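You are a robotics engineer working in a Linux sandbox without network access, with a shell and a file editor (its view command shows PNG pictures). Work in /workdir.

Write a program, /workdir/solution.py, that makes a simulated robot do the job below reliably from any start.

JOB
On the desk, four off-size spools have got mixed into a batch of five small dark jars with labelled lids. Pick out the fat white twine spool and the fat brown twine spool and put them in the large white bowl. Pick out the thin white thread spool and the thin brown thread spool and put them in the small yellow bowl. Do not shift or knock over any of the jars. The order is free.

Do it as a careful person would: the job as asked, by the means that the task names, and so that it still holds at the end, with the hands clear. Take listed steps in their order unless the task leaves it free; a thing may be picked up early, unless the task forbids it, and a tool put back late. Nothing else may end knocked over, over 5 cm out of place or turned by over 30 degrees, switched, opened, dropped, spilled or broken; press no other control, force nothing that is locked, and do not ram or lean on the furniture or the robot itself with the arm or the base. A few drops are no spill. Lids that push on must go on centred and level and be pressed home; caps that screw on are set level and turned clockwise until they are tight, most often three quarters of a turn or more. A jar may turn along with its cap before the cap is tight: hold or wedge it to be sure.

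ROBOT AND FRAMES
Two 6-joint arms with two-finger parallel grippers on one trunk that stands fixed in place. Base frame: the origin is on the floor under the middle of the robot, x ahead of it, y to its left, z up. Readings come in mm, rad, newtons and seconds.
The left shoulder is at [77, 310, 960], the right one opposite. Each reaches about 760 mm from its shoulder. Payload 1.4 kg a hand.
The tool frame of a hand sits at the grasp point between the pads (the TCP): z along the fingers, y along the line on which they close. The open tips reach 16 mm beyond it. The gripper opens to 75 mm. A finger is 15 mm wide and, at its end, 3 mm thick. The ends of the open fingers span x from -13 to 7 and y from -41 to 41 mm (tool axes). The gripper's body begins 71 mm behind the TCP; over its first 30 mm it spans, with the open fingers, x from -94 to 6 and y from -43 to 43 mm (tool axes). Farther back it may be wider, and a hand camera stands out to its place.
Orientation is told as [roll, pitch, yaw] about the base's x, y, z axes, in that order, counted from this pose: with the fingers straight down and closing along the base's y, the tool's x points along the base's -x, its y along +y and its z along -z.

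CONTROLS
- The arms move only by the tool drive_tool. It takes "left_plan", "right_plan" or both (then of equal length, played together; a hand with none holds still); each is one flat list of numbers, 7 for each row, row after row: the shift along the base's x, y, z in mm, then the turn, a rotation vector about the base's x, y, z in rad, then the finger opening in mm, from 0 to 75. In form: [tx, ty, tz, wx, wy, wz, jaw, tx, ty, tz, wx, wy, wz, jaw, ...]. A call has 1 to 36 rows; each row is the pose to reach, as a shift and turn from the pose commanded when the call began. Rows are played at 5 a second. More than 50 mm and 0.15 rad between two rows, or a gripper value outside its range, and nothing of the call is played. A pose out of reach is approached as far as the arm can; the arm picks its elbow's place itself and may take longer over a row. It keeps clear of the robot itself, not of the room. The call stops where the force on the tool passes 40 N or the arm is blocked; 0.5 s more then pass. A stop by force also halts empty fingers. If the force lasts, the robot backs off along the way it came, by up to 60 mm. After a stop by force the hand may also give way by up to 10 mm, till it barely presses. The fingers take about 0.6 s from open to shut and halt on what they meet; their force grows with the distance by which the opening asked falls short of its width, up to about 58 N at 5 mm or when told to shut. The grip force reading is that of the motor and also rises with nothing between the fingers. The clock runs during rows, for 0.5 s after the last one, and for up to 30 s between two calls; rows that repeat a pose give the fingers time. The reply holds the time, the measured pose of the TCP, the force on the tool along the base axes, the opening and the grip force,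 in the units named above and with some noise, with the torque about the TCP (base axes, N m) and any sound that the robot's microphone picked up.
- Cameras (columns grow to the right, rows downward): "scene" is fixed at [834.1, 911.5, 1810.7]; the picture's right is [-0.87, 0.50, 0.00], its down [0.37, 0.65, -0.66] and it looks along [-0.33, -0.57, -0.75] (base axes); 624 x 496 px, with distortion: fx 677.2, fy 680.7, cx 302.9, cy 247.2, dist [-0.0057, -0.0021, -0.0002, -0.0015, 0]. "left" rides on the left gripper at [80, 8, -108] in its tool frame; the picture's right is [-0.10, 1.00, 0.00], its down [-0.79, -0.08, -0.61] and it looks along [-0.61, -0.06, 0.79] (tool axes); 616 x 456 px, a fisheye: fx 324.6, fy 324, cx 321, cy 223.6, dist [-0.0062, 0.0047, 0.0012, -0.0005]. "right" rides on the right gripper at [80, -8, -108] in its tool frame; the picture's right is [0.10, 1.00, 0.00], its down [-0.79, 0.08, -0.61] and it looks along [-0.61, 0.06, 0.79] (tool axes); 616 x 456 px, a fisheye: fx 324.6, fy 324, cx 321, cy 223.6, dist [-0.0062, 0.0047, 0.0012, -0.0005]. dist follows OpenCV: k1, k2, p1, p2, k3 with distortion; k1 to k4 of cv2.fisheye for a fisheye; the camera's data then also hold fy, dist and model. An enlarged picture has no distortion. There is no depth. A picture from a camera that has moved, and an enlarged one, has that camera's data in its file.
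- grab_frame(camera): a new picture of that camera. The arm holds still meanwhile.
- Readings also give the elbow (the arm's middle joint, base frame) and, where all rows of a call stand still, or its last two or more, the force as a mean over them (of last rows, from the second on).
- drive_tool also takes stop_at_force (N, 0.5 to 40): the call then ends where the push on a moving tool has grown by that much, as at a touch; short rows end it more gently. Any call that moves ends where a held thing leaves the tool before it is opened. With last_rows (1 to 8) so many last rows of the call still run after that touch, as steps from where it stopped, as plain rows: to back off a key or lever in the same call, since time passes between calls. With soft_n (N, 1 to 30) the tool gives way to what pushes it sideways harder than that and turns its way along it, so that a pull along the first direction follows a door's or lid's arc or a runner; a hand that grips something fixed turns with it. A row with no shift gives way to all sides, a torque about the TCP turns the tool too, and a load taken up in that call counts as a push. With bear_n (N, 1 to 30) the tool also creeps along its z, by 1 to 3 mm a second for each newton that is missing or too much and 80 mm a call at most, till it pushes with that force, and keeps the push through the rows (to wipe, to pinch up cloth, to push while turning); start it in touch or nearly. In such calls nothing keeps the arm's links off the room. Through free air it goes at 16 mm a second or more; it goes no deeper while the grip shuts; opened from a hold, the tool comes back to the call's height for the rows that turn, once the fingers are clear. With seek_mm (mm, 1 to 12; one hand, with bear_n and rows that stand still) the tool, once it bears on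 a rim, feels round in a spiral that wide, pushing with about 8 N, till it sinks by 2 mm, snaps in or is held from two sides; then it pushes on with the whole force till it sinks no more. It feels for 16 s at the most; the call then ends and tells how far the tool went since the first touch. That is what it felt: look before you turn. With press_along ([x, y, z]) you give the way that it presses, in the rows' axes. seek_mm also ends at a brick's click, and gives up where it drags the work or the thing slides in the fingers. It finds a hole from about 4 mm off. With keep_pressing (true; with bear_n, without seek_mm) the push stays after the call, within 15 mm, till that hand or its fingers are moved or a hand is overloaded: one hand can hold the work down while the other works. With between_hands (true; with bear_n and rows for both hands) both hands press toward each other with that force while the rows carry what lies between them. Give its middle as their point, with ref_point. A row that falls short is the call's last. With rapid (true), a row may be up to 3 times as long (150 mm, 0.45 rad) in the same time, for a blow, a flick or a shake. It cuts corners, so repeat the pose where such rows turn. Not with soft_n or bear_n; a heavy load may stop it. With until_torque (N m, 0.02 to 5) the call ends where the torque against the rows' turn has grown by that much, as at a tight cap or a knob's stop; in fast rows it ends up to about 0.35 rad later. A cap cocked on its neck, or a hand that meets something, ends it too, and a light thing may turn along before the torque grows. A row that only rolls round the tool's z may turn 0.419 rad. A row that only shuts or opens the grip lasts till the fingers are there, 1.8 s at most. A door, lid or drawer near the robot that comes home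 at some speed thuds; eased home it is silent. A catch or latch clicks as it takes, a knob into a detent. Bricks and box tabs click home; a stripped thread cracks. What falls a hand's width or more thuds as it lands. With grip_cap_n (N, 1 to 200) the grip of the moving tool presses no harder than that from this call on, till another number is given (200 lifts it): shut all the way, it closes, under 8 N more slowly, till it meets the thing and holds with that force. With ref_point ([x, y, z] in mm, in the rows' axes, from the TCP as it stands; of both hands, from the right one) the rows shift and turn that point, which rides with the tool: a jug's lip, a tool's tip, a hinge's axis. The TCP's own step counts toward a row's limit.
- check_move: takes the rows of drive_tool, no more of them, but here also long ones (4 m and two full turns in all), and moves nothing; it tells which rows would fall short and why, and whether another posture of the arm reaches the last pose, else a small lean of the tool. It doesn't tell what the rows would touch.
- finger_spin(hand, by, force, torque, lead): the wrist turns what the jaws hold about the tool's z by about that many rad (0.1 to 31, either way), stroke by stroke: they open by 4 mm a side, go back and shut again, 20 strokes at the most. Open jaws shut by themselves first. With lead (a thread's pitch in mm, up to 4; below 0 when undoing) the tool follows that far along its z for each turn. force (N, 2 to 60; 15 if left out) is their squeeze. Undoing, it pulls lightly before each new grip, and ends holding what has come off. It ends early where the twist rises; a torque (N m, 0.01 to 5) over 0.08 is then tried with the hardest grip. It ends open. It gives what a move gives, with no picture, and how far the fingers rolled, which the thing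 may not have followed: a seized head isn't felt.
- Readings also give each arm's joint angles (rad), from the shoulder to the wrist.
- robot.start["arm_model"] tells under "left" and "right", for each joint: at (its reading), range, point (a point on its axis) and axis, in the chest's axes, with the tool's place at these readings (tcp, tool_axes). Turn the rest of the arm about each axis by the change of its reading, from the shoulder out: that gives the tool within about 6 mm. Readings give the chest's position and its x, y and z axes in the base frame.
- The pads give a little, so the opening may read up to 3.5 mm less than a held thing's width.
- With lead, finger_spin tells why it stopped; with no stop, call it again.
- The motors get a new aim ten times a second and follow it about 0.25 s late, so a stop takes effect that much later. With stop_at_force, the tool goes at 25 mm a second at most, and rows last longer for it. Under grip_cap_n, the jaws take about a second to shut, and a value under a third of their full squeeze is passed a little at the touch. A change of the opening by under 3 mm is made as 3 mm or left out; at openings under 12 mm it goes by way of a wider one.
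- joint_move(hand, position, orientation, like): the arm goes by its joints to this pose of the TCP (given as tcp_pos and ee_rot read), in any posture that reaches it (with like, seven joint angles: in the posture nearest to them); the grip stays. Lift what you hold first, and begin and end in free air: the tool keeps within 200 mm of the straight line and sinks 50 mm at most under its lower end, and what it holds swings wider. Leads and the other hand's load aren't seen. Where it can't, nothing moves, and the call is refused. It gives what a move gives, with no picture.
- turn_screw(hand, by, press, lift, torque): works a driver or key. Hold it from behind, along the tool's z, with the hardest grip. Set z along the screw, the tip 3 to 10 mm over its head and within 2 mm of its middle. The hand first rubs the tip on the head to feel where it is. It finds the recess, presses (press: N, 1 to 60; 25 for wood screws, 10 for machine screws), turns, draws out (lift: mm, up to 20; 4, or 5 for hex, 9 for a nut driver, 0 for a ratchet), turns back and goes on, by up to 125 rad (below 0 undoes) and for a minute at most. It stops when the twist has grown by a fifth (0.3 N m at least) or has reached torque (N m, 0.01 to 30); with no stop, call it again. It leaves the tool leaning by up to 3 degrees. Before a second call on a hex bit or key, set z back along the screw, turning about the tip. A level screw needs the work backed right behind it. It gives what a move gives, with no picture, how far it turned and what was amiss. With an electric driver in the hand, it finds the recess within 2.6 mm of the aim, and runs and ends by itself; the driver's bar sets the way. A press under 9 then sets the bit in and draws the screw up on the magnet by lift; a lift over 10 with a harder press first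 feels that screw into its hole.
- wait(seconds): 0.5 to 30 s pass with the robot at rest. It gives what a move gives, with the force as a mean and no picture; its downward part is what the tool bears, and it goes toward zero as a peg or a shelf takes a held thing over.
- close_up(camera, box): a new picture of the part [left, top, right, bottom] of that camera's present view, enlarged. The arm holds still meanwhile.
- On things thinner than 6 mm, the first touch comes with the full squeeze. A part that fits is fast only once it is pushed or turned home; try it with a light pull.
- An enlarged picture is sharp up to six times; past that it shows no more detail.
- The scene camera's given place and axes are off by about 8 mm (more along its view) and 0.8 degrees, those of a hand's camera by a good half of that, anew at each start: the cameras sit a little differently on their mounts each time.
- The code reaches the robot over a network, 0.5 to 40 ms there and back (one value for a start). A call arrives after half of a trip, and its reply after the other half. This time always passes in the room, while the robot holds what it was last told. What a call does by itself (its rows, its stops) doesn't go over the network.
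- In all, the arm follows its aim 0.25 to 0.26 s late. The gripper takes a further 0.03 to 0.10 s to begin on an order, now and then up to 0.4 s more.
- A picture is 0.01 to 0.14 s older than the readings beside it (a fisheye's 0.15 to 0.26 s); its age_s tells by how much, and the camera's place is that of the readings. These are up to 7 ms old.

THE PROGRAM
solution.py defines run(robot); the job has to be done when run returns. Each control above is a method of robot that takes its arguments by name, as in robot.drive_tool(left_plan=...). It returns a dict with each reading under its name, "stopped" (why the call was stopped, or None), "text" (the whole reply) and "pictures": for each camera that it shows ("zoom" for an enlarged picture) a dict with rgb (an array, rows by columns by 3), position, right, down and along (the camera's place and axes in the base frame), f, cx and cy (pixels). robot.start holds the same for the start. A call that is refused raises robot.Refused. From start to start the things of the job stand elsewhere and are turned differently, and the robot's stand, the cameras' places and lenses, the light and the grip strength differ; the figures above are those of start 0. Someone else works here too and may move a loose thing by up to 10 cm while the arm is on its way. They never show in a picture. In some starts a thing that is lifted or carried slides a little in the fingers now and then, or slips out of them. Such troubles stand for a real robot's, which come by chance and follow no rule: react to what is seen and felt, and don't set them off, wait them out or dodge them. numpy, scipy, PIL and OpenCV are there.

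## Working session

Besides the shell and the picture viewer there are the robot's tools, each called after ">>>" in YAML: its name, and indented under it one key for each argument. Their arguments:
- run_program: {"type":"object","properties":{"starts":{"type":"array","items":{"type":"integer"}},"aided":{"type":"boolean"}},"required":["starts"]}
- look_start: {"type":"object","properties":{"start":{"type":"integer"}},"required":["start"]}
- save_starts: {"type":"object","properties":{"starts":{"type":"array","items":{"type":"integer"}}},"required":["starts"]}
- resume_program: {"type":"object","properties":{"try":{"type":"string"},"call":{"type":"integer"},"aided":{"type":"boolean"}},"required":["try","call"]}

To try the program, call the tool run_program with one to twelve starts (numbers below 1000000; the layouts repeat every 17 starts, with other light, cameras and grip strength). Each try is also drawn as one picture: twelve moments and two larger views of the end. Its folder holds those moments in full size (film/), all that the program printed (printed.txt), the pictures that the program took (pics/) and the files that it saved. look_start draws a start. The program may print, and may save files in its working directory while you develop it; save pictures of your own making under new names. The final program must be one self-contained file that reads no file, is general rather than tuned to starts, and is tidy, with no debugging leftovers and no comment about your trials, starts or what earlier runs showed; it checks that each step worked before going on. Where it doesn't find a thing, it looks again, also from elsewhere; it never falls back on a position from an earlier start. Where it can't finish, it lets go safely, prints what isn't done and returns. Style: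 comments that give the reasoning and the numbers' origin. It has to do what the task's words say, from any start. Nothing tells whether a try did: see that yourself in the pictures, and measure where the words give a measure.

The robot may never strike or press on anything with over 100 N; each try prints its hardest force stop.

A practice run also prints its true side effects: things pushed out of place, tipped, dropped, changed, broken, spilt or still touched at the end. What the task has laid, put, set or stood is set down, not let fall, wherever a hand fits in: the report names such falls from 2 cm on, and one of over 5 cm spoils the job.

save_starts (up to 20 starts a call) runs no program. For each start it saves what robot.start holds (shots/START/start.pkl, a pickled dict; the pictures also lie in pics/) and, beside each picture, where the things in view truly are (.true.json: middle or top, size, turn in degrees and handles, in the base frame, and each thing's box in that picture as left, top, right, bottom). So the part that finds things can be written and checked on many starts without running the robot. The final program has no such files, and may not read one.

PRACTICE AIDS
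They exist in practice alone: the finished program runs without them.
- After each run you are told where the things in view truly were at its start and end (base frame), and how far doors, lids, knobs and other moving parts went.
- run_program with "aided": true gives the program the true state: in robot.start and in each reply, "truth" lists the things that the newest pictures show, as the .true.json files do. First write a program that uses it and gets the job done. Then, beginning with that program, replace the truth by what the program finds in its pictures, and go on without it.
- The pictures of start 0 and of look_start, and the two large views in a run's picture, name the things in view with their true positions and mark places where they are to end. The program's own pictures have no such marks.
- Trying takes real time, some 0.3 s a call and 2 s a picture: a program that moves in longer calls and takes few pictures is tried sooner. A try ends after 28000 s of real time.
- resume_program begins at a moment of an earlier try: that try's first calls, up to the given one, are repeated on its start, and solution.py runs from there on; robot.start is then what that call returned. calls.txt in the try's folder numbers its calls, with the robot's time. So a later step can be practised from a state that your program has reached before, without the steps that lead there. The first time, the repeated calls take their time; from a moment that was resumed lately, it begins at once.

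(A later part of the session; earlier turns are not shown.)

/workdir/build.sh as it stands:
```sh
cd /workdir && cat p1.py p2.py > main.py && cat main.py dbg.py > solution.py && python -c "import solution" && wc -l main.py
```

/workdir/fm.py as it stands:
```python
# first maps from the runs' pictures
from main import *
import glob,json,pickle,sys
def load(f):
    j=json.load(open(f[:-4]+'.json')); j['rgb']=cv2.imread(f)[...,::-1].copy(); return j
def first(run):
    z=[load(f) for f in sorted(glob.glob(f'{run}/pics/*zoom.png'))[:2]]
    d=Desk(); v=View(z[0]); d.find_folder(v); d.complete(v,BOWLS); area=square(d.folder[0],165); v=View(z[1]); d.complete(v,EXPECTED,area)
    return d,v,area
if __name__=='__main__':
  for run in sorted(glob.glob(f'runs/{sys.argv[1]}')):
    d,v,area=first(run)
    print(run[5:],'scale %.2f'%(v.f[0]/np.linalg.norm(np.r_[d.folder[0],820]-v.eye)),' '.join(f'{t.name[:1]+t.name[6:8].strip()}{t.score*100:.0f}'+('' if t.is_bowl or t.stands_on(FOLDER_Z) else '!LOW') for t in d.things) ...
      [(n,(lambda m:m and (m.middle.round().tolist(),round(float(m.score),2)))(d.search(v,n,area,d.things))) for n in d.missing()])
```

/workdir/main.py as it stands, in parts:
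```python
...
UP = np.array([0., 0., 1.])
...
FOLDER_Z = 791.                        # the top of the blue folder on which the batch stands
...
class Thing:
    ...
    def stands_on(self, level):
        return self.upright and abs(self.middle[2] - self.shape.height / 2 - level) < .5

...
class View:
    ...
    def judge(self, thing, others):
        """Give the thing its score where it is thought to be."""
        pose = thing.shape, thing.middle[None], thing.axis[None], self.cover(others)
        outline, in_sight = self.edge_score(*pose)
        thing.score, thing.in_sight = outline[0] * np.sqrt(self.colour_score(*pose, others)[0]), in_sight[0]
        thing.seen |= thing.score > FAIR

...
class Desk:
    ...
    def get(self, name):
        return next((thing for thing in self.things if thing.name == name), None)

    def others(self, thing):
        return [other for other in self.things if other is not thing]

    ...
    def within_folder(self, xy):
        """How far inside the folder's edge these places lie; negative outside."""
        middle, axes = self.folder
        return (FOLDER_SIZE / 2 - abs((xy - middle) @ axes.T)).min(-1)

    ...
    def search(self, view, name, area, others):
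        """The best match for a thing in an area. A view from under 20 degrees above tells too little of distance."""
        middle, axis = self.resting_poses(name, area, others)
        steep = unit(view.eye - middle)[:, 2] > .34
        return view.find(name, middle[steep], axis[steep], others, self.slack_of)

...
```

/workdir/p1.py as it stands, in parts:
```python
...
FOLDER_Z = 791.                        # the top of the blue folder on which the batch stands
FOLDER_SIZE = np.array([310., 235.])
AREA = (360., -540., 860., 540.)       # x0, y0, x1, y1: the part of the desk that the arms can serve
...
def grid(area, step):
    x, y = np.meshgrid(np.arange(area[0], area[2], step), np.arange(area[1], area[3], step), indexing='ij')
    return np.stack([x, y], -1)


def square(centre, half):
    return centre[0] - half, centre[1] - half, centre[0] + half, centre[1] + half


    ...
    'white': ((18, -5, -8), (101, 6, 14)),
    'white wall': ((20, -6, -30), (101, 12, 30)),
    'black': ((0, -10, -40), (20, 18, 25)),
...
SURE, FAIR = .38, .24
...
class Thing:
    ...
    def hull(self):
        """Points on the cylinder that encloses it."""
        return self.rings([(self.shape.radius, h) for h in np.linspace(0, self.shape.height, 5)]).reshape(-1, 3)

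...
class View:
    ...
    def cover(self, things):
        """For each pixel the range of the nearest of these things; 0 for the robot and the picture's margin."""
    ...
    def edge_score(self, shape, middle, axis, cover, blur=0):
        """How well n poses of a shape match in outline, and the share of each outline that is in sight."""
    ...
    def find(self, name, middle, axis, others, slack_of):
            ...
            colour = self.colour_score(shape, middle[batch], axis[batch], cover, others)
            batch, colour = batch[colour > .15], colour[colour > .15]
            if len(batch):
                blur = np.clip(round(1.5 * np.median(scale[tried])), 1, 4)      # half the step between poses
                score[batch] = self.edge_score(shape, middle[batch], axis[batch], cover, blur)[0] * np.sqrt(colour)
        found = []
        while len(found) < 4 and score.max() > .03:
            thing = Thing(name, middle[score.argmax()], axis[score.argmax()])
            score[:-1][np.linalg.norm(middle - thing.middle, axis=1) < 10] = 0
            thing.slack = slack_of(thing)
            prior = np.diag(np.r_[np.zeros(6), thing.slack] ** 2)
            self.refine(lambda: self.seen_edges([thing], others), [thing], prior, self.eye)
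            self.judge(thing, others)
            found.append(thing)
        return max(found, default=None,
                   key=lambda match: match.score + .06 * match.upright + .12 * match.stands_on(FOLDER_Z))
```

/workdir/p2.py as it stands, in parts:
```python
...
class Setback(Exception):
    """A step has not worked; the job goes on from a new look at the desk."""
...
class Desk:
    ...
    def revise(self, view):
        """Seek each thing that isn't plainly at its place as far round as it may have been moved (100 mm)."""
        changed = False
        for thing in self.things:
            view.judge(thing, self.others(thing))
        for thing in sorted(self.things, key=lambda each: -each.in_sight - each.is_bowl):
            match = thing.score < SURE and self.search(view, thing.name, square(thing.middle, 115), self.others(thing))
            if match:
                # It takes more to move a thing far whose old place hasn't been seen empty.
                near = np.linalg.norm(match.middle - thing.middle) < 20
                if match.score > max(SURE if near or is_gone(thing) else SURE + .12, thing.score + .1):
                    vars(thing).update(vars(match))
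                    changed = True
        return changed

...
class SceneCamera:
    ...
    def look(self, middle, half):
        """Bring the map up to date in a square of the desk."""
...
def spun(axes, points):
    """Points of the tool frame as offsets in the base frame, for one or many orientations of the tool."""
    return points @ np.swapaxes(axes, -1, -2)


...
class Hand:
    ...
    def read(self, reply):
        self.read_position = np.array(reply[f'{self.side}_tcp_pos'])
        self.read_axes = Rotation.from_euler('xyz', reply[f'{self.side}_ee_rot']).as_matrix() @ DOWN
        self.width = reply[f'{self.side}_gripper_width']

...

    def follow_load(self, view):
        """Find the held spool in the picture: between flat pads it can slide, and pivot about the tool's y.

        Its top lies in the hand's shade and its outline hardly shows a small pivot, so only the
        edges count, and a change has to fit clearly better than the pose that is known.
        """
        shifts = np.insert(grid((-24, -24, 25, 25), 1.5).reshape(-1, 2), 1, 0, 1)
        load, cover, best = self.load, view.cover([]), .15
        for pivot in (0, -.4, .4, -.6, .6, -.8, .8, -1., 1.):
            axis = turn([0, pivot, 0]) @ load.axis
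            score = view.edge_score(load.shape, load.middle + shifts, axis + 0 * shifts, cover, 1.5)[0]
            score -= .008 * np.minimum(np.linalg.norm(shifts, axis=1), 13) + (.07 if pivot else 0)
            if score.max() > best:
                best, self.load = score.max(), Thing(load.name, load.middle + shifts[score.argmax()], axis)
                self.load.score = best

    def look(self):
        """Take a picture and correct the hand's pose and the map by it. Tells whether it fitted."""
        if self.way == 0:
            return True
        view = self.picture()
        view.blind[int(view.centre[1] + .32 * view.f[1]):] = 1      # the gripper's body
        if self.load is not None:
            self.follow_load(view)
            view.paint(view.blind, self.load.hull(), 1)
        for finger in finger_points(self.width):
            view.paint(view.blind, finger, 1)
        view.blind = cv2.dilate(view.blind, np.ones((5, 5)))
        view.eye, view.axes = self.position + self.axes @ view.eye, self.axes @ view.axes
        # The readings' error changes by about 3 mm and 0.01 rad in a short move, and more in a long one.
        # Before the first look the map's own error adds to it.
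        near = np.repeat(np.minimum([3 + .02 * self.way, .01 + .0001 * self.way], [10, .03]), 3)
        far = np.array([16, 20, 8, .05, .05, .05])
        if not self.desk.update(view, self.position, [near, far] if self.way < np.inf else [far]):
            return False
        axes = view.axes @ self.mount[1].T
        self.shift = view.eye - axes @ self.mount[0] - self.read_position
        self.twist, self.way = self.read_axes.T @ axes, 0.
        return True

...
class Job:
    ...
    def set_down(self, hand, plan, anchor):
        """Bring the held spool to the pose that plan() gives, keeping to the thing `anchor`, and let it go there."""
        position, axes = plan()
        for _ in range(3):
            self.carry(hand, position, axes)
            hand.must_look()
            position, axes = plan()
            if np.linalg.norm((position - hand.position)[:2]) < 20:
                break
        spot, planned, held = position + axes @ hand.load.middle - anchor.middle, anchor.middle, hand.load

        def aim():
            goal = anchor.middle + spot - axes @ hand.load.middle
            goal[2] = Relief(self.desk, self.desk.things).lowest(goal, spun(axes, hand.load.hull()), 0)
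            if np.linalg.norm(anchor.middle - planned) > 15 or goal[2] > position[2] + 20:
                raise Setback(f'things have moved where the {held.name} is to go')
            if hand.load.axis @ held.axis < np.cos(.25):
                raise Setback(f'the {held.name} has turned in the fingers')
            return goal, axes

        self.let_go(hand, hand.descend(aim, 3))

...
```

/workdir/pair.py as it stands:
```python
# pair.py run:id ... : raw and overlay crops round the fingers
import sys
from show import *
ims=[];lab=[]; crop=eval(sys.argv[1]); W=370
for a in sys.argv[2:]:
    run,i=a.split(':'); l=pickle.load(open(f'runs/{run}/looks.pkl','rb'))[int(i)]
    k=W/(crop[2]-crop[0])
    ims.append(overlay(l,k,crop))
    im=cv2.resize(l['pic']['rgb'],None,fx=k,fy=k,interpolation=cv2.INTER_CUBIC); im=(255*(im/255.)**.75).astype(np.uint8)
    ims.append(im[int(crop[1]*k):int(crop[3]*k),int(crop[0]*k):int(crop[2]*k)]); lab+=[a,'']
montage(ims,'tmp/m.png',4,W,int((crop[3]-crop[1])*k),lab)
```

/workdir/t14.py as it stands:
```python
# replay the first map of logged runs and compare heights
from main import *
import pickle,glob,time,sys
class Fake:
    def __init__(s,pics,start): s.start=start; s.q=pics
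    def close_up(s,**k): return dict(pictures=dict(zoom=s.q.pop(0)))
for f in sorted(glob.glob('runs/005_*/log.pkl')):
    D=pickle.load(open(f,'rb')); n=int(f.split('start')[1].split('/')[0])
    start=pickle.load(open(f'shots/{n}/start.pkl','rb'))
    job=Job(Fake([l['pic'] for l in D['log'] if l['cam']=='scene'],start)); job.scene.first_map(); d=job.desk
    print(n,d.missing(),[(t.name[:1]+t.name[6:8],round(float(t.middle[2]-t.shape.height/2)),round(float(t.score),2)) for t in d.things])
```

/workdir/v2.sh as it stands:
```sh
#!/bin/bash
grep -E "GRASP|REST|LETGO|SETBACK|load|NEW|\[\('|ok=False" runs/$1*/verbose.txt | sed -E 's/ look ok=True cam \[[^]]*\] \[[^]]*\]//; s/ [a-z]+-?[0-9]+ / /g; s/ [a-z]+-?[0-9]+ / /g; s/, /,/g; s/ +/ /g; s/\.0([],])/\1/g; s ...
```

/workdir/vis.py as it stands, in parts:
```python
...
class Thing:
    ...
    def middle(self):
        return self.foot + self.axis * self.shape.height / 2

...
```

```bash
cd /workdir && cat > ed.py <<'E'
def sub(f, a, b):
    s=open(f).read(); assert s.count(a)==1, (s.count(a), a); open(f,'w').write(s.replace(a,b))
def between(f, a, b, new):
    s=open(f).read(); assert s.count(a)==1, (s.count(a), a); i=s.index(a); j=s.index(b,i); open(f,'w').write(s[:i]+new+s[j:])
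E
python - <<'E'
from ed import *
between('p1.py', "    'white wall': ((20", "}\n", """    'white wall': ((18, -6, -34), (101, 18, 30)),
    'black': ((0, -10, -55), (20, 25, 25)),
    'tan': ((7, -9, 18), (101, 16, 48)),
    'brown': ((6, 7, 0), (82, 34, 52)),
    'dark brown': ((2, 12, 5), (42, 40, 65)),
    'yellow': ((13, -18, 44), (101, 38, 95)),
""")
sub('p1.py', """            score[:-1][np.linalg.norm(middle - thing.middle, axis=1) < 10] = 0
""", """            score[:-1][np.linalg.norm(middle - thing.middle, axis=1) < 10] = 0
            # Rings on a lid or a flange lie only 3 mm apart, so a finer search has to pick the right one.
            near = thing.middle + np.insert(grid(square((0, 0), 5.5), 1).reshape(-1, 2), 2, 0, 1)
            thing.middle = near[self.edge_score(shape, near, thing.axis + 0 * near, cover, .8)[0].argmax()]
""")
sub('p2.py', "else SURE + .12, thing.score + .1)", "else SURE + .12, thing.score + .25)")
between('p2.py', "    def follow_load(self, view):", "    def look(self):", '''    def follow_load(self, view):
        """Find the held spool in the picture, as it may have slid between the pads.

        It lies in the hand's shade, so only its edges count, and a new place has to fit better than the old.
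        """
        shifts = np.insert(grid(square((0, 0), 24), 1.5).reshape(-1, 2), 1, 0, 1)
        load = self.load
        score = view.edge_score(load.shape, load.middle + shifts, load.axis + 0 * shifts, view.cover([]), 1.5)[0]
        score -= .008 * np.minimum(np.linalg.norm(shifts, axis=1), 13)
        if score.max() > .15:
            load.middle, load.score = load.middle + shifts[score.argmax()], score.max()

''')
sub('p2.py', """            self.follow_load(view)
""", """            if (self.position + spun(self.axes, self.load.hull()))[:, 2].min() > RIM_Z:     # else a rim hides its foot
                self.follow_load(view)
""")
sub('p2.py', """            if hand.load.axis @ held.axis < np.cos(.25):
                raise Setback(f'the {held.name} has turned in the fingers')
""", "")
sub('p2.py', "spot, planned, held = position + axes @ hand.load.middle - anchor.middle, anchor.middle, hand.load", "spot, planned = position + axes @ hand.load.middle - anchor.middle, anchor.middle")
sub('p2.py', "where the {held.name} is to go", "where the {hand.load.name} is to go")
sub('p1.py', "FOLDER_SIZE =", "RIM_Z = 812.                           # the rims of the bowls\nFOLDER_SIZE =")
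E
./build.sh; python fm.py '0[01][09]_*'; python t14.py | cut -c1-200 | sed "s/[(',]//g; s/ 791 / /g"
```

```text
1271 main.py
009_start12 scale 1.13 yb78 wbo75 j78 wtw69 btw68 j67 j62 j60 bth54 j54 wth52 []
009_start13 scale 1.53 yb67 wbo51 wtw71 btw61 wth55 bth54 j52 j49 j49 j48 j45 []
010_start1 scale 1.55 yb65 wbo55 wtw71 btw63 wth60 j55 j57 j55 bth54 j52 j48 []
010_start10 scale 1.15 yb78 wbo77 j81 j77 wtw69 btw67 bth60 j59 wth51 j48 j48 []
010_start11 scale 1.47 yb66 wbo55 bth60 wth59 wtw58 btw56 j52 j52 j50 j45 j41 []
010_start2 scale 1.21 wbo80 yb75 wtw68 btw64 j61 j59 bth54 j52 j52 wth51 j51 []
010_start4 scale 1.17 yb75 wbo74 wtw69 btw67 j62 j61 j51 bth50 j49 wth51 j49 []
010_start5 scale 1.51 wbo60 yb58 wtw64 bth63 btw62 wth57 j54 j54 j50 j47 j40 []
010_start6 scale 1.17 yb76 wbo68 j80 wtw72 btw69 j66 j62 j57 bth57 wth55 j47 []
010_start7 scale 1.52 wbo67 yb66 wtw66 btw63 bth59 j59 j55 j53 j52 wth53 j50 []
010_start8 scale 1.09 yb50 wbo42 j70 j79!LOW j65 j63 wtw56 j54 bth47 wth47 btw46 []
010_start9 scale 1.36 yb68 wbo63 j76 j71 wtw70 btw67 j58 j58 bth56 j54 wth51 []
0 [] [y b 760 0.82) wbo 760 0.76) j 0.77) wtw 0.7) j 0.7) btw 0.67) j 0.6) j 0.58) wth 0.57) bth 0.54) j
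11 [] [y b 760 0.65) wbo 760 0.56) bth 0.6) wth 0.58) wtw 0.54) btw 0.53) j 0.51) j 0.5) j 0.49) j 0.45) j
13 [] [y b 760 0.62) wbo 760 0.5) wtw 0.66) btw 0.59) bth 0.53) wth 0.53) j 0.49) j 775 0.63) j 0.48) j 0.46) 
14 [] [y b 760 0.75) wbo 760 0.55) j 0.8) j 0.79) btw 0.65) wtw 0.69) j 0.64) bth 0.64) j 0.59) wth 0.59) 
16 [] [y b 760 0.83) wbo 760 0.73) j 0.81) j 0.78) j 0.76) wtw 0.74) btw 0.65) j 0.58) bth 0.58) wth 0.54) 
3 [] [y b 760 0.75) wbo 760 0.7) wtw 0.72) j 0.67) btw 0.66) j 0.65) wth 0.58) j 0.58) bth 0.55) j 0.51) j
4 [] [y b 760 0.71) wbo 760 0.69) wtw 0.67) btw 0.65) j 0.64) j 0.61) bth 0.52) j 0.5) wth 0.55) j 0.5) j
9 [] [y b 760 0.67) wbo 760 0.62) j 0.75) wtw 0.71) j 0.71) btw 0.67) j 0.6) j 0.59) j 0.58) bth 0.57) wth
```

```bash
cd /workdir && cat > tmp/s6.py <<'E'
import sys; sys.path.insert(0,'/workdir')
from fm import *
import main,builtins
def mx(a,*r,**k):
    if not r and isinstance(a,list) and a and isinstance(a[0],Thing) and 'key' in k:
        b=builtins.max(a,**k)
        if not b.is_bowl and not b.stands_on(FOLDER_Z) and b.score>SURE:
            print([(t.name,t.middle.round().tolist(),round(float(t.score),2)) for t in a])
    return builtins.max(a,*r,**k)
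main.max=mx
d,v,area=first('runs/010_start8')
t=[t for t in d.things if t.name=='jar' and not t.stands_on(FOLDER_Z)][0]
for z in (760,775,791):
    m=v.eye+(t.middle+25.5*UP-v.eye)*((z+51-v.eye[2])/(t.middle[2]+25.5-v.eye[2]))-25.5*UP
    x=Thing('jar',m); v.judge(x,d.others(t)); print(z,m.round(),x.score,x.in_sight,d.within_folder(m[:2]))
E
python tmp/s6.py
```

```text
[('jar', [702.0, 37.0, 816.0], 0.63), ('jar', [675.0, -140.0, 816.0], 0.65), ('jar', [667.0, -166.0, 786.0], 0.79), ('jar', [739.0, -120.0, 816.0], 0.54)]
760 [ 667. -166.  786.] 0.0 0.0 -1.808290324669926
775 [ 671. -154.  800.] 0.0 0.0 10.267378828353344
791 [ 675. -140.  816.] 0.0 0.0 23.14809259157819
```

```bash
cd /workdir && python - <<'E'
from ed import *
sub('p1.py', '''        return max(found, default=None,
                   key=lambda match: match.score + .06 * match.upright + .12 * match.stands_on(FOLDER_Z))''',
'''        return max(found, default=None, key=lambda match: match.score + (match.score > SURE) * (
            .06 * match.upright + .25 * match.stands_on(FOLDER_Z)))''')
E
./build.sh; python fm.py '0[01][09]_*' | grep -c LOW;  python fm.py '010_start8'; python t14.py | grep -c " 775"; python reloc.py '010*' | awk '{print $1,$2,$(NF-11),$(NF-10),$(NF-9),$(NF-8),$(NF-4),$(NF-2),$NF}' | column -c 200
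```

```text
1271 main.py
0
010_start8 scale 1.09 yb50 wbo42 j70 j65 j63 wtw56 j54 j48 bth47 wth47 btw46 []
0bash: column: command not found
```

```bash
cd /workdir
python reloc.py '010*' | sed -E 's/ +/ /g; s/old.*new//' | paste - - | cut -c1-200
```

```text
start1 L62 r brown thread was 8 now 2  0.16/1.00 err 5 -> 5	start10 L1 l white twine was 52 now 52  0.72/1.00 err 52 -> 0
start10 L50 s white thread was 11 now 11  0.61/0.86 err 11 -> 1	start11 L24 r yellow bowl was 8 now 1  0.28/0.56 err 8 -> 7
start2 L17 l white twine was 31 now 31  0.74/1.00 err 30 -> 1	start2 L67 s brown thread was 8 now 8  0.50/0.51 err 9 -> 1
start4 L0 l white bowl was 8 now 4  0.30/0.37 err 5 -> 2	start4 L18 l held white twine was 20 now 1  0.31/0.34 err 3 -> 3
start4 L24 l white twine was 23 now 22  0.57/0.70 err 22 -> 2	start4 L24 l brown twine was 10 now 10  0.70/1.00 err 11 -> 2
start4 L47 r white thread was 9 now 9  0.51/0.86 err 11 -> 2	start5 L22 r brown thread was 76 now 76  0.65/1.00 err 52 -> 10
start5 L23 r brown thread was 11 now 11  0.66/1.00 err 10 -> 1	start5 L65 r white thread was 50 now 50  0.62/1.00 err 51 -> 2
start6 L12 l brown twine was 68 now 68  0.63/0.87 err 69 -> 2	start7 L11 l brown twine was 30 now 30  0.66/1.00 err 31 -> 1
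start8 L7 l brown thread was 42 now 42  0.45/0.87 err 39 -> 4	start8 L17 l jar was 41 now 41  0.45/1.00 err 40 -> 2
start8 L33 r brown thread was 53 now 52  0.56/1.00 err 51 -> 1	start8 L60 s brown thread was 12 now 13  0.56/0.86 err 10 -> 4
start8 L60 s white thread was 17 now 18  0.42/0.56 err 18 -> 2	start9 L11 l brown twine was 54 now 54  0.67/1.00 err 52 -> 1
start9 L46 s white thread was 10 now 10  0.51/0.66 err 11 -> 1	
```

>>> run_program:
  starts: [14,15,16,101,102,103,104,105]
  aided: true

```text
start 14: the program ran to its end; ended at 284 s after 137 calls; force stops 0; side effects: none; picture: runs/011_start14/film.png
truly, at the start (base frame, mm): twine spool middle [551.0, 60.0, 822.0], turned 0.0 degrees; bowl middle [517.0, 313.0, 786.0], turned 178.0 degrees; twine spool middle [586.0, -18.0, 822.0], turned -28.0 degrees; thread spool middle [576.0, -144.0, 817.0], turned 10.0 degrees; glazed bowl middle [510.0, -306.0, 786.0], turned -176.0 degrees; thread spool middle [608.0, -86.0, 817.0], turned 97.0 degrees; sequin jar middle [673.0, -22.0, 816.0], turned 116.0 degrees; sequin jar middle [660.0, 65.0, 816.0], turned 0.0 degrees; pocket folder middle [680.0, -50.0, 776.0], turned -91.0 degrees; sequin jar middle [710.0, -120.0, 816.0], turned 0.0 degrees; pocket folder middle [685.0, -25.0, 788.0], turned -83.0 degrees; pocket folder middle [690.0, -35.0, 782.0], turned -87.0 degrees
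truly, at the end (base frame, mm): twine spool middle [544.0, 313.0, 798.0], turned 29.0 degrees; bowl middle [517.0, 313.0, 786.0], turned 178.0 degrees; twine spool middle [491.0, 306.0, 800.0], turned -10.0 degrees; thread spool middle [525.0, -307.0, 793.0], turned -3.0 degrees; glazed bowl middle [510.0, -306.0, 786.0], turned -177.0 degrees; thread spool middle [499.0, -300.0, 793.0], turned 80.0 degrees; sequin jar middle [673.0, -22.0, 816.0], turned 116.0 degrees; floor lamp power button middle [614.0, -560.0, 985.0], slid to -0.0 (shut 0.0, open 2.0); floor lamp neck middle [598.0, -551.0, 1210.0], turned to -0.0 degrees (shut -100.0, open 0.0)
truly, parts that move: floor lamp power button slides from 0 (shut) to 2 (open) mm: -0 at the start, -0 to -0 on the way, -0 at the end; floor lamp neck turns from -100 (shut) to 0 (open) degrees: -0 at the start, -0 to -0 on the way, -0 at the end
Done: all four spools have been seen in their bowls.
calls 137 looks 48 real 854s cpu 121s {'drive_tool': 602, 'grab_frame': 50, 'close_up': 17}

start 15: the program ran to its end; ended at 332 s after 159 calls; force stops 0; side effects: none; picture: runs/011_start15/film.png
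truly, at the start (base frame, mm): twine spool middle [501.0, 110.0, 822.0], turned 0.0 degrees; bowl middle [529.0, 323.0, 786.0], turned 86.0 degrees; twine spool middle [519.0, 8.0, 822.0], turned 57.0 degrees; thread spool middle [512.0, -84.0, 817.0], turned 88.0 degrees; glazed bowl middle [580.0, -232.0, 786.0], turned -98.0 degrees; thread spool middle [591.0, -62.0, 817.0], turned -113.0 degrees; sequin jar middle [628.0, 10.0, 816.0], turned -8.0 degrees; sequin jar middle [610.0, 115.0, 816.0], turned 0.0 degrees; pocket folder middle [635.0, 25.0, 788.0], turned -83.0 degrees; sequin jar middle [660.0, -70.0, 816.0], turned 0.0 degrees; pocket folder middle [640.0, 15.0, 782.0], turned -87.0 degrees; pocket folder middle [630.0, 0.0, 776.0], turned -91.0 degrees; glitter jar middle [690.0, 115.0, 816.0], turned 0.0 degrees; pocket folder middle [640.0, -5.0, 770.0], turned -85.0 degrees; pocket folder middle [645.0, -15.0, 764.0], turned -93.0 degrees; bead jar middle [690.0, 20.0, 816.0], turned 0.0 degrees
truly, at the end (base frame, mm): twine spool middle [554.0, 325.0, 798.0], turned 25.0 degrees; bowl middle [529.0, 323.0, 786.0], turned 86.0 degrees; twine spool middle [504.0, 310.0, 800.0], turned 91.0 degrees; thread spool middle [595.0, -232.0, 793.0], turned 68.0 degrees; glazed bowl middle [580.0, -232.0, 786.0], turned -98.0 degrees; thread spool middle [568.0, -232.0, 793.0], turned -123.0 degrees; sequin jar middle [628.0, 10.0, 816.0], turned -8.0 degrees; floor lamp power button middle [564.0, -510.0, 985.0], slid to -0.0 (shut 0.0, open 2.0); floor lamp neck middle [548.0, -501.0, 1210.0], turned to -0.0 degrees (shut -100.0, open 0.0)
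truly, parts that move: floor lamp power button slides from 0 (shut) to 2 (open) mm: -0 at the start, -0 to -0 on the way, -0 at the end; floor lamp neck turns from -100 (shut) to 0 (open) degrees: -0 at the start, -0 to -0 on the way, -0 at the end
Looking again, as the right camera does not show what the map holds.
Done: all four spools have been seen in their bowls.
calls 159 looks 58 real 1040s cpu 160s {'drive_tool': 741, 'grab_frame': 54, 'close_up': 34}

start 16: the program ran to its end; ended at 285 s after 139 calls; force stops 0; side effects: none; picture: runs/011_start16/film.png
truly, at the start (base frame, mm): twine spool middle [501.0, 60.0, 822.0], turned 0.0 degrees; bowl middle [557.0, 266.0, 786.0], turned -64.0 degrees; twine spool middle [519.0, -22.0, 822.0], turned 17.0 degrees; thread spool middle [516.0, -95.0, 817.0], turned -14.0 degrees; glazed bowl middle [543.0, -301.0, 786.0], turned 33.0 degrees; thread spool middle [598.0, -123.0, 817.0], turned 1.0 degrees; sequin jar middle [592.0, 1.0, 816.0], turned -60.0 degrees; sequin jar middle [660.0, -120.0, 816.0], turned 0.0 degrees; pocket folder middle [630.0, -50.0, 776.0], turned -91.0 degrees; pocket folder middle [635.0, -25.0, 788.0], turned -83.0 degrees; pocket folder middle [640.0, -35.0, 782.0], turned -87.0 degrees; pocket folder middle [640.0, -55.0, 770.0], turned -85.0 degrees; sequin jar middle [610.0, 65.0, 816.0], turned 0.0 degrees; pocket folder middle [645.0, -65.0, 764.0], turned -93.0 degrees
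truly, at the end (base frame, mm): twine spool middle [582.0, 267.0, 798.0], turned 22.0 degrees; bowl middle [557.0, 266.0, 786.0], turned -64.0 degrees; twine spool middle [533.0, 262.0, 800.0], turned 34.0 degrees; thread spool middle [557.0, -304.0, 793.0], turned -37.0 degrees; glazed bowl middle [543.0, -301.0, 786.0], turned 33.0 degrees; thread spool middle [531.0, -297.0, 793.0], turned -39.0 degrees; sequin jar middle [592.0, 1.0, 816.0], turned -60.0 degrees; floor lamp power button middle [564.0, -560.0, 985.0], slid to -0.0 (shut 0.0, open 2.0); floor lamp neck middle [548.0, -551.0, 1210.0], turned to -0.0 degrees (shut -100.0, open 0.0)
truly, parts that move: floor lamp power button slides from 0 (shut) to 2 (open) mm: -0 at the start, -0 to -0 on the way, -0 at the end; floor lamp neck turns from -100 (shut) to 0 (open) degrees: -0 at the start, -0 to -0 on the way, -0 at the end
Done: all four spools have been seen in their bowls.
calls 139 looks 49 real 913s cpu 137s {'drive_tool': 653, 'grab_frame': 47, 'close_up': 21}

start 101: the program ran to its end; ended at 305 s after 147 calls; force stops 0; side effects: none; picture: runs/011_start101/film.png
truly, at the start (base frame, mm): twine spool middle [501.0, 60.0, 822.0], turned 0.0 degrees; bowl middle [557.0, 266.0, 786.0], turned -64.0 degrees; twine spool middle [519.0, -22.0, 822.0], turned 17.0 degrees; thread spool middle [516.0, -95.0, 817.0], turned -14.0 degrees; glazed bowl middle [543.0, -301.0, 786.0], turned 33.0 degrees; thread spool middle [598.0, -123.0, 817.0], turned 1.0 degrees; sequin jar middle [592.0, 1.0, 816.0], turned -60.0 degrees; sequin jar middle [660.0, -120.0, 816.0], turned 0.0 degrees; pocket folder middle [630.0, -50.0, 776.0], turned -91.0 degrees; pocket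 folder middle [635.0, -25.0, 788.0], turned -83.0 degrees; pocket folder middle [640.0, -35.0, 782.0], turned -87.0 degrees; pocket folder middle [640.0, -55.0, 770.0], turned -85.0 degrees; sequin jar middle [610.0, 65.0, 816.0], turned 0.0 degrees; pocket folder middle [645.0, -65.0, 764.0], turned -93.0 degrees
truly, at the end (base frame, mm): twine spool middle [579.0, 267.0, 798.0], turned 22.0 degrees; bowl middle [557.0, 266.0, 786.0], turned -64.0 degrees; twine spool middle [531.0, 276.0, 801.0], turned 48.0 degrees; thread spool middle [558.0, -303.0, 793.0], turned -34.0 degrees; glazed bowl middle [543.0, -301.0, 786.0], turned 33.0 degrees; thread spool middle [530.0, -304.0, 793.0], turned -26.0 degrees; sequin jar middle [592.0, 1.0, 816.0], turned -60.0 degrees; floor lamp power button middle [564.0, -560.0, 985.0], slid to -0.0 (shut 0.0, open 2.0); floor lamp neck middle [548.0, -551.0, 1210.0], turned to -0.0 degrees (shut -100.0, open 0.0)
truly, parts that move: floor lamp power button slides from 0 (shut) to 2 (open) mm: -0 at the start, -0 to -0 on the way, -0 at the end; floor lamp neck turns from -100 (shut) to 0 (open) degrees: -0 at the start, -0 to -0 on the way, -0 at the end
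Done: all four spools have been seen in their bowls.
calls 147 looks 52 real 943s cpu 153s {'drive_tool': 644, 'grab_frame': 53, 'close_up': 28}

start 102: the program ran to its end; ended at 282 s after 139 calls; force stops 0; side effects: none; picture: runs/011_start102/film.png
truly, at the start (base frame, mm): twine spool middle [501.0, 60.0, 822.0], turned 0.0 degrees; bowl middle [638.0, 266.0, 786.0], turned 82.0 degrees; twine spool middle [533.0, -53.0, 822.0], turned 66.0 degrees; thread spool middle [518.0, 8.0, 817.0], turned -171.0 degrees; glazed bowl middle [549.0, -277.0, 786.0], turned -100.0 degrees; thread spool middle [593.0, -109.0, 817.0], turned -175.0 degrees; sequin jar middle [619.0, -41.0, 816.0], turned -161.0 degrees; sequin jar middle [660.0, -120.0, 816.0], turned 0.0 degrees; pocket folder middle [630.0, -50.0, 776.0], turned -91.0 degrees; pocket folder middle [635.0, -25.0, 788.0], turned -83.0 degrees; sequin jar middle [610.0, 65.0, 816.0], turned 0.0 degrees; pocket folder middle [640.0, -35.0, 782.0], turned -87.0 degrees; pocket folder middle [640.0, -55.0, 770.0], turned -85.0 degrees; pocket folder middle [645.0, -65.0, 764.0], turned -93.0 degrees; bead jar middle [690.0, -30.0, 816.0], turned 0.0 degrees
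truly, at the end (base frame, mm): twine spool middle [660.0, 265.0, 798.0], turned 32.0 degrees; bowl middle [638.0, 266.0, 786.0], turned 82.0 degrees; twine spool middle [611.0, 266.0, 800.0], turned 103.0 degrees; thread spool middle [563.0, -277.0, 793.0], turned 155.0 degrees; glazed bowl middle [549.0, -277.0, 786.0], turned -100.0 degrees; thread spool middle [536.0, -270.0, 793.0], turned 152.0 degrees; sequin jar middle [619.0, -41.0, 816.0], turned -161.0 degrees; floor lamp neck middle [548.0, -551.0, 1210.0], turned to -0.0 degrees (shut -100.0, open 0.0)
truly, parts that move: floor lamp power button slides from 0 (shut) to 2 (open) mm: -0 at the start, -0 to -0 on the way, -0 at the end; floor lamp neck turns from -100 (shut) to 0 (open) degrees: -0 at the start, -0 to -0 on the way, -0 at the end
Done: all four spools have been seen in their bowls.
calls 139 looks 49 real 839s cpu 133s {'drive_tool': 586, 'grab_frame': 46, 'close_up': 21}

start 103: the program ran to its end; ended at 296 s after 137 calls; force stops 0; side effects: none; picture: runs/011_start103/film.png
truly, at the start (base frame, mm): twine spool middle [501.0, 60.0, 822.0], turned 0.0 degrees; bowl middle [516.0, 282.0, 786.0], turned -169.0 degrees; twine spool middle [510.0, -15.0, 822.0], turned 0.0 degrees; thread spool middle [600.0, -88.0, 817.0], turned -82.0 degrees; glazed bowl middle [571.0, -270.0, 786.0], turned -87.0 degrees; thread spool middle [550.0, -75.0, 817.0], turned -179.0 degrees; sequin jar middle [619.0, -8.0, 816.0], turned -131.0 degrees; sequin jar middle [610.0, 65.0, 816.0], turned 0.0 degrees; sequin jar middle [660.0, -120.0, 816.0], turned 0.0 degrees; pocket folder middle [630.0, -50.0, 776.0], turned -91.0 degrees; pocket folder middle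 [635.0, -25.0, 788.0], turned -83.0 degrees; pocket folder middle [640.0, -35.0, 782.0], turned -87.0 degrees; pocket folder middle [640.0, -55.0, 770.0], turned -85.0 degrees; pocket folder middle [645.0, -65.0, 764.0], turned -93.0 degrees; glitter jar middle [690.0, 65.0, 816.0], turned 0.0 degrees
truly, at the end (base frame, mm): twine spool middle [540.0, 284.0, 800.0], turned 35.0 degrees; bowl middle [516.0, 282.0, 786.0], turned -169.0 degrees; twine spool middle [488.0, 274.0, 801.0], turned 18.0 degrees; thread spool middle [555.0, -269.0, 795.0], turned -121.0 degrees; glazed bowl middle [571.0, -270.0, 786.0], turned -87.0 degrees; thread spool middle [582.0, -272.0, 793.0], turned 162.0 degrees; sequin jar middle [619.0, -8.0, 816.0], turned -131.0 degrees; floor lamp power button middle [564.0, -560.0, 985.0], slid to -0.0 (shut 0.0, open 2.0); floor lamp neck middle [548.0, -551.0, 1210.0], turned to -0.0 degrees (shut -100.0, open 0.0)
truly, parts that move: floor lamp power button slides from 0 (shut) to 2 (open) mm: -0 at the start, -0 to -0 on the way, -0 at the end; floor lamp neck turns from -100 (shut) to 0 (open) degrees: -0 at the start, -0 to -0 on the way, -0 at the end
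Done: all four spools have been seen in their bowls.
calls 137 looks 48 real 902s cpu 144s {'drive_tool': 635, 'grab_frame': 47, 'close_up': 28}

start 104: the program ran to its end; ended at 350 s after 178 calls; force stops 0; side effects: none; picture: runs/011_start104/film.png
truly, at the start (base frame, mm): twine spool middle [501.0, 10.0, 822.0], turned 0.0 degrees; bowl middle [476.0, 253.0, 786.0], turned 88.0 degrees; twine spool middle [522.0, -66.0, 822.0], turned -85.0 degrees; thread spool middle [590.0, -158.0, 817.0], turned 143.0 degrees; glazed bowl middle [540.0, -321.0, 786.0], turned 4.0 degrees; thread spool middle [523.0, -123.0, 817.0], turned 148.0 degrees; sequin jar middle [611.0, -52.0, 816.0], turned -121.0 degrees; sequin jar middle [610.0, 15.0, 816.0], turned 0.0 degrees; sequin jar middle [660.0, -170.0, 816.0], turned 0.0 degrees; pocket folder middle [630.0, -100.0, 776.0], turned -91.0 degrees; pocket folder middle [635.0, -75.0, 788.0], turned -83.0 degrees; pocket folder middle [640.0, -105.0, 770.0], turned -85.0 degrees; pocket folder middle [640.0, -85.0, 782.0], turned -87.0 degrees; pocket folder middle [645.0, -115.0, 764.0], turned -93.0 degrees; tab box middle [700.0, -295.0, 787.0], turned -80.0 degrees; bead jar middle [690.0, -80.0, 816.0], turned 0.0 degrees
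truly, at the end (base frame, mm): twine spool middle [502.0, 250.0, 798.0], turned 72.0 degrees; bowl middle [476.0, 253.0, 786.0], turned 88.0 degrees; twine spool middle [452.0, 268.0, 801.0], turned -41.0 degrees; thread spool middle [524.0, -319.0, 793.0], turned 127.0 degrees; glazed bowl middle [540.0, -321.0, 786.0], turned 4.0 degrees; thread spool middle [552.0, -324.0, 793.0], turned 125.0 degrees; sequin jar middle [611.0, -52.0, 816.0], turned -121.0 degrees; floor lamp neck middle [548.0, -601.0, 1210.0], turned to -0.0 degrees (shut -100.0, open 0.0)
truly, parts that move: floor lamp power button slides from 0 (shut) to 2 (open) mm: -0 at the start, -0 to -0 on the way, -0 at the end; floor lamp neck turns from -100 (shut) to 0 (open) degrees: -0 at the start, -0 to -0 on the way, -0 at the end
Looking again, as the white twine spool or a neighbour has been moved.
Done: all four spools have been seen in their bowls.
calls 178 looks 71 real 1080s cpu 159s {'drive_tool': 777, 'grab_frame': 58, 'close_up': 43}

start 105: the program ran to its end; ended at 291 s after 141 calls; force stops 0; side effects: none; picture: runs/011_start105/film.png
truly, at the start (base frame, mm): twine spool middle [501.0, 10.0, 822.0], turned 0.0 degrees; bowl middle [542.0, 254.0, 786.0], turned -119.0 degrees; twine spool middle [502.0, -56.0, 822.0], turned 14.0 degrees; thread spool middle [511.0, -125.0, 817.0], turned 16.0 degrees; glazed bowl middle [530.0, -328.0, 786.0], turned 108.0 degrees; thread spool middle [585.0, -156.0, 817.0], turned 131.0 degrees; sequin jar middle [749.0, -53.0, 816.0], turned 5.0 degrees; sequin jar middle [660.0, -170.0, 816.0], turned 0.0 degrees; sequin jar middle [610.0, 15.0, 816.0], turned 0.0 degrees; pocket folder middle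 [630.0, -100.0, 776.0], turned -91.0 degrees; pocket folder middle [635.0, -75.0, 788.0], turned -83.0 degrees; pocket folder middle [640.0, -105.0, 770.0], turned -85.0 degrees; pocket folder middle [640.0, -85.0, 782.0], turned -87.0 degrees; pocket folder middle [645.0, -115.0, 764.0], turned -93.0 degrees; tab box middle [700.0, -295.0, 787.0], turned -80.0 degrees; bead jar middle [690.0, -80.0, 816.0], turned 0.0 degrees
truly, at the end (base frame, mm): twine spool middle [567.0, 251.0, 798.0], turned 53.0 degrees; bowl middle [542.0, 254.0, 786.0], turned -119.0 degrees; twine spool middle [516.0, 262.0, 800.0], turned 34.0 degrees; thread spool middle [545.0, -332.0, 793.0], turned -3.0 degrees; glazed bowl middle [530.0, -328.0, 786.0], turned 107.0 degrees; thread spool middle [518.0, -323.0, 793.0], turned 91.0 degrees; sequin jar middle [749.0, -53.0, 816.0], turned 5.0 degrees; floor lamp power button middle [564.0, -610.0, 985.0], slid to -0.0 (shut 0.0, open 2.0); floor lamp neck middle [548.0, -601.0, 1210.0], turned to -0.0 degrees (shut -100.0, open 0.0)
truly, parts that move: floor lamp power button slides from 0 (shut) to 2 (open) mm: -0 at the start, -0 to -0 on the way, -0 at the end; floor lamp neck turns from -100 (shut) to 0 (open) degrees: -0 at the start, -0 to -0 on the way, -0 at the end
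Looking again, as the white thread spool or a neighbour has been moved.
Done: all four spools have been seen in their bowls.
calls 141 looks 50 real 878s cpu 137s {'drive_tool': 611, 'grab_frame': 49, 'close_up': 21}
```

```bash
cd /workdir; grep -n -B7 -A3 "SETBACK" runs/011_start15/verbose.txt | sed -E 's/ F \[[^]]*\]//; s/ rot \[[^]]*\]//; s/\.0([],])/\1/g; s/, /,/g' | cut -c1-170; echo; grep -E "look|GRASP" runs/011_start104/verbose.txt | sed -E 's/ cam \[[^]]*\] \[[^]]*\]//; s/\.0([],])/\1/g; s/look ok=True//' | cut -c1-150 | sed -n '1,2p;9,19p'; python fm.py '011*'
```

```text
127-  #107 L34 look ok=True cam [0.4,3.9,8.6] [1.7,-2.9,0.4] wbo42 ybo0 j75 j53 j62 j60 j47 wth52 wtw33 btw6 bth0  2.6s
128-  #108 r move by [-6.2,-8,-25.2] to [598.6,-64.4,918] err [-1.3,1.5,7.6] lead -11.1 w 50.4  
129-  #109 L35 look ok=True cam [-6.8,-1.1,-9.7] [-0.8,1.1,-0.2] wbo31 ybo37 j76 j47 j68 j59 j49 wth64 wtw20 btw16 bth36  3.3s
130-  #110 r move by [8.6,0.2,-22.6] to [598.4,-64.8,890.2] err [-2.5,1,-3.8] lead -7.3 w 50.4  
131-  #111 L36 look ok=True cam [-0.6,3.4,-18.8] [-2.1,1.6,-0.2] wbo18 ybo28 j25 j9 j9 j18 j5 wth54 wtw10 btw0 bth34  4.9s
132-  #112 r move by [4.6,-2.3,0] to [598.7,-64.9,862.1] err [-7.8,-4.2,-24.8] lead 17.5 w 50.4  
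133-  #113 L37 look ok=False cam [0,0,0] [0,-0,-0] wbo1 ybo-0 j1 j-1 j-2 j-0 j0 wth-0 wtw1 btw0 bth0  3.5s
134:SETBACK the right camera does not show what the map holds
135-  #114 r move by [0,0,72.7] to [590.9,-69,910] err [5.1,1.5,-10.5]  lead 28.0 w 50.4  
136-  #115 r move by [0,0,10.5] to [596,-67.5,910] err [5.1,2.2,1.2]  lead 26.8 w 50.4  
137-  #116 r move by [-371.2,-414.9,98.8] to [229.9,-480.2,1010] err [-5.1,-0.8,-11.4] lead 38.1 w 50.4  

  #5 L0  wbo0 ybo81 j77 j69 wtw26 j0 j0 j5 btw51 wth53  1.1s
  #6 L1  wbo0 ybo83 j80 j75 wtw74 j74 j63 j60 btw50 wth52  0.9s
  #21 L8  wbo54 ybo22 j41 j42 wtw81 j42 j0 j49 btw62 wth0  1.0s
  #23 L9  wbo45 ybo0 j40 j43 wtw80 j41 j0 j7 btw68 wth45  1.0s
  #25 L10  wbo75 ybo0 j36 j34 wtw73 j38 j41 j37 btw32 wth0  0.8s
  #27 L11  wbo27 ybo73 j0 j30 wtw76 j20 j42 j36 btw31 wth17  1.0s
  #29 L12  wbo74 ybo73 j0 j0 wtw59 j0 j42 j38 btw52 wth52  0.8s
  #39 L13  wbo72 ybo67 j33 j45 wtw80 j45 j60 j50 btw77 wth60 bth62 [('NEW', 'brown thread spool', [595.6, -148.5, 817], [0, 0, 1])] 0.8s
  #41 L14  wbo61 ybo51 j55 j2 wtw76 j28 j39 j50 btw73 wth65 bth65  0.7s
  #44 L15  wbo55 ybo40 j41 j42 wtw80 j43 j16 j45 btw60 wth0 bth33  0.7s
GRASP white twine spool [508.1, 18.3, 822] [0. 0. 1.] ('tilt', 30, 'yaw', -32.2, 'bearing', -32.2, 'open', 73, 'room', 12.0) 0.9s
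  #46 L16  wbo-0 ybo77 j43 j41 wtw73 j48 j20 j41 btw64 wth48 bth11 [('white twine spool', [51.4, -27.8, 0])] 1.4s
GRASP white twine spool [559.4, -9.6, 822] [0. 0. 1.] ('tilt', 42, 'yaw', -79.8, 'bearing', -31.8, 'open', 59, 'room', 1.5) 0.6s
011_start101 scale 1.45 yb75 wbo73 wtw75 j72 j64 btw61 wth56 j55 j52 bth50 j50 []
011_start102 scale 1.63 yb72 wbo72 wtw70 j62 j55 wth54 j53 btw51 j50 j50 bth50 []
011_start103 scale 1.44 yb71 wbo42 bth60 wtw59 wth59 j54 j53 j53 j49 j49 btw44 []
011_start104 scale 1.30 wbo76 yb66 j78 j74 wtw72 j69 j65 j59 btw48 wth47 [('brown thread spool', ([683.0, -96.0, 817.0], 0.19))]
011_start105 scale 1.16 yb81 wbo80 j78 j77 j77 wtw70 btw62 j56 wth54 bth52 j49 []
011_start14 scale 1.18 yb72 wbo57 j80 j79 btw65 wtw69 bth64 j63 wth59 j58 j55 []
011_start15 scale 1.33 wbo82 yb75 wtw77 btw74 j64 bth61 j60 j57 j57 j54 wth50 []
011_start16 scale 1.15 yb81 wbo77 j81 j77 j72 wtw72 btw63 j59 bth57 j52 wth51 []
```

```bash
cd /workdir && sed -n '121,126p;146,175p' runs/011_start15/verbose.txt | sed -E 's/ F \[[^]]*\]//; s/ rot \[[^]]*\]//; s/\.0([],])/\1/g; s/, /,/g; s/look ok=True//; s/ w [0-9.]+//' | cut -c1-140; python - <<'E'
import re,glob,numpy as np
rows=[]
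for f in sorted(glob.glob('runs/01[01]*/verbose.txt')):
    prev={}
    for ln in open(f):
        m=re.search(r'#(\d+) ([lr]) move by (\[.*?\]) to (\[.*?\]) err (\[.*?\]).*lead (\S+) w (\S+)',ln)
        if m:
            by,to,err=map(eval,m.group(3,4,5)); lead=float(m.group(6)); s=m.group(2)
            if to[2]<900 and err[2]<-8 and by[2]<3: rows.append((f[5:-12],int(m.group(1)),s,by,to[2],err[2],prev.get(s),lead,m.group(7)))
            prev[s]=lead
print(len(rows))
for r in sorted(rows,key=lambda r:r[5])[:14]: print(r)
E
```

```text
  #102 r move   lead -9.6  
  #103 r move by [0,0,81.6] to [603.4,-234.7,880.5] err [-7.1,-0.8,-21.6]  lead 12.0  
  #104 L33  cam [0.9,0.7,0.2] [-0.1,0.4,-0] wbo0 ybo83 j0 j31 j40 j50 j37 wth68 wtw0 btw0 bth61  1.4s
GRASP white thread spool [598.9,-63.1,817] [0. 0. 1.] ('tilt',34,'yaw',23.7,'bearing',23.7,'open',50.6,'room',12.0) 0.6s
  #105 r move by [0,0,51.8] to [596.8,-234.9,910] err [1.7,-0.1,-1.1]  lead 13.1  
  #106 r move by [0.5,171.9,1.1] to [598.9,-63.1,910] err [3.9,1,16.6] lead -3.5  
  #124 r move by [10.7,-5.2,-25.3] to [598.3,-65.2,892.6] err [3.7,-1.8,0.2] lead 30.7  
  #125 L43  cam [0.1,0.1,0.3] [-0.1,-0,-0] wbo26 ybo37 j74 j50 j55 j57 j48 wth61 wtw20 btw0 bth24  2.8s
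  #126 r move by [-3.8,2,-25.8] to [598.4,-65,867.3] err [2.9,-1.1,3.3] lead 27.4  
  #127 L44  cam [1,-0.3,0.5] [-0.1,-0.1,-0.1] wbo23 ybo44 j55 j51 j44 j58 j36 wth61 wtw20 btw0 bth28  2.6s
  #128 r move by [-4.2,1.8,0] to [598.3,-65,871.2] err [1.2,-0.9,-2.7] lead 30.1  
  #129 L45  cam [0.6,-0.9,-0] [0,0.1,-0.3] wbo24 ybo43 j51 j47 j41 j54 j32 wth63 wtw20 btw0 bth32  2.7s
  #130 r move by [-2,2.5,0] to [598.4,-65,868.3] err [1,-0.8,-0.3] lead 30.4  
  #131 L46  cam [0.2,-0,0.3] [-0,0.1,-0] wbo24 ybo43 j53 j45 j42 j51 j33 wth61 wtw19 btw0 bth30  2.8s
  #132 r move by [-1.3,0.9,-20.6] to [598.3,-64.9,847.6] err [-1.1,-0.7,2.4] lead 28.1  
  #133 L47  cam [-0.2,-0.3,-0.6] [0,-0.2,0] wbo25 ybo26 j45 j31 j31 j41 j8 wth63 wtw20 btw0 bth24  3.0s
  #134 r move by [1.9,1.2,-22.8] to [598.9,-64.7,827] err [-0.5,0.3,-1.5] lead 29.6  
  #135 L48  cam [-0,-1,0.1] [0.2,0,0] wbo24 ybo44 j45 j32 j17 j26 j0 wth46 wtw21 btw0 bth5  2.2s
  #136 r move   lead 31.7  
REST [568,-226.6,796.8] wish [587.9,-234.1,785.5] tilt 38.0 yaw 7.1 0.7s
  #137 r move by [0,0,38.2] to [599,-64.6,861.9] err [-4.4,-2.3,-19.4]  lead 51.1  
  #138 r move by [0,0,19.4] to [594.6,-66.9,861.9] err [0.4,0.1,0.9]  lead 50.2  
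  #139 r move by [-46,-72.8,0] to [549,-139.6,862.8] err [0.1,4.9,6.5] lead 43.7  
  #140 r move by [18.4,-92,0] to [567.4,-226.7,869.3] err [-0.2,1.1,-0.8] lead 44.5  
  #141 L49  cam [3.5,1.3,2.5] [0.1,0.5,0.1] wbo0 ybo69 j22 j35 j31 j43 j29 wtw0 btw0 bth54  1.0s
     load [3.7,0,5.6] [-0.62  0.   -0.79] 0.25 at [570.9,-224,863.2] tilt 0.9 TRUE [([561,-222,863],0)]
REST [565.7,-234.4,797.7] wish [588.1,-234.4,785.5] tilt 38.0 yaw 7.1 0.6s
  #142 r move by [-5.2,-10.4,-10.3] to [565.2,-234.4,859.6] err [-0.7,-1.7,0.2] lead 44.3  
  #143 L50  cam [0.4,-0.8,0] [0.1,-0.1,0.1] wbo0 ybo69 j21 j34 j23 j38 j22 wtw0 btw0 bth36  3.2s
     load [3.7,0,5.6] [-0.62  0.   -0.79] 0.23 at [565.4,-236.6,853.4] tilt 0.2 TRUE [([555,-234,853],0)]
  #144 r move by [0.2,2,-27.9] to [565.1,-234.7,832.2] err [3.6,-0.3,13.7] lead 30.6  
  #145 L51  cam [-0,-2.1,-0.9] [0.4,-0.5,-0.1] wbo0 ybo55 j37 j42 j37 j26 j27 wtw0 btw0 bth15  3.3s
     load [3.7,0,5.6] [-0.62  0.   -0.79] 0.23 at [569.8,-236.9,839.6] tilt 2.5 TRUE [([559,-234,840],3)]
  #146 r move by [-4,2.1,-21] to [565,-235,825.3] err [-0.7,-1.5,-3] lead 33.7  
  #147 L52  cam [-1.2,0.4,-0.9] [-0.4,-0.3,-0.3] wbo0 ybo50 j34 j31 j46 j44 j42 wtw0 btw0 bth0  2.5s
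     load [3.7,0,5.6] [-0.62  0.   -0.79] 0.23 at [563.9,-237,815.1] tilt 0.6 TRUE [([594,-232,793],0),([554,-234,815],0)]
13
('011_start15', 112, 'r', [4.6, -2.3, 0.0], 862.1, -24.8, -7.3, 17.5, '50.4')
('011_start14', 110, 'r', [-6.9, 0.1, -29.2], 895.1, -15.9, -9.8, 6.1, '50.6')
('010_start4', 42, 'l', [-10.6, -4.4, -22.2], 899.1, -15.7, -5.8, 9.9, '73.0')
('011_start104', 88, 'l', [-12.9, -5.9, -20.3], 897.9, -15.1, -4.8, 10.3, '72.7')
('010_start8', 48, 'l', [-10.8, 2.8, -23.8], 896.7, -13.7, -5.1, 8.6, '73.5')
('011_start14', 42, 'l', [-11.5, -4.8, -21.6], 898.9, -13.5, -6.5, 7.0, '73.3')
('010_start2', 52, 'l', [-0.2, 7.9, -30.8], 893.5, -13.2, -5.1, 8.2, '75.0')
('010_start7', 45, 'l', [0.9, 1.2, -16.2], 893.1, -13.2, -4.9, 8.3, '72.6')
('010_start5', 147, 'r', [-7.7, 0.4, -17.1], 860.0, -10.2, -3.0, 7.2, '26.0')
('010_start11', 45, 'l', [0.6, 1.7, -20.1], 852.1, -9.3, -3.3, 5.9, '73.2')
('010_start1', 111, 'r', [-8.5, 8.6, -24.9], 892.8, -9.2, -3.5, 5.7, '50.8')
('010_start4', 119, 'r', [-0.4, -0.7, -22.0], 867.6, -9.2, -1.4, 7.9, '50.8')
('010_start4', 64, 'l', [-6.4, -3.2, -20.8], 872.3, -8.4, -1.4, 7.0, '45.8')
```

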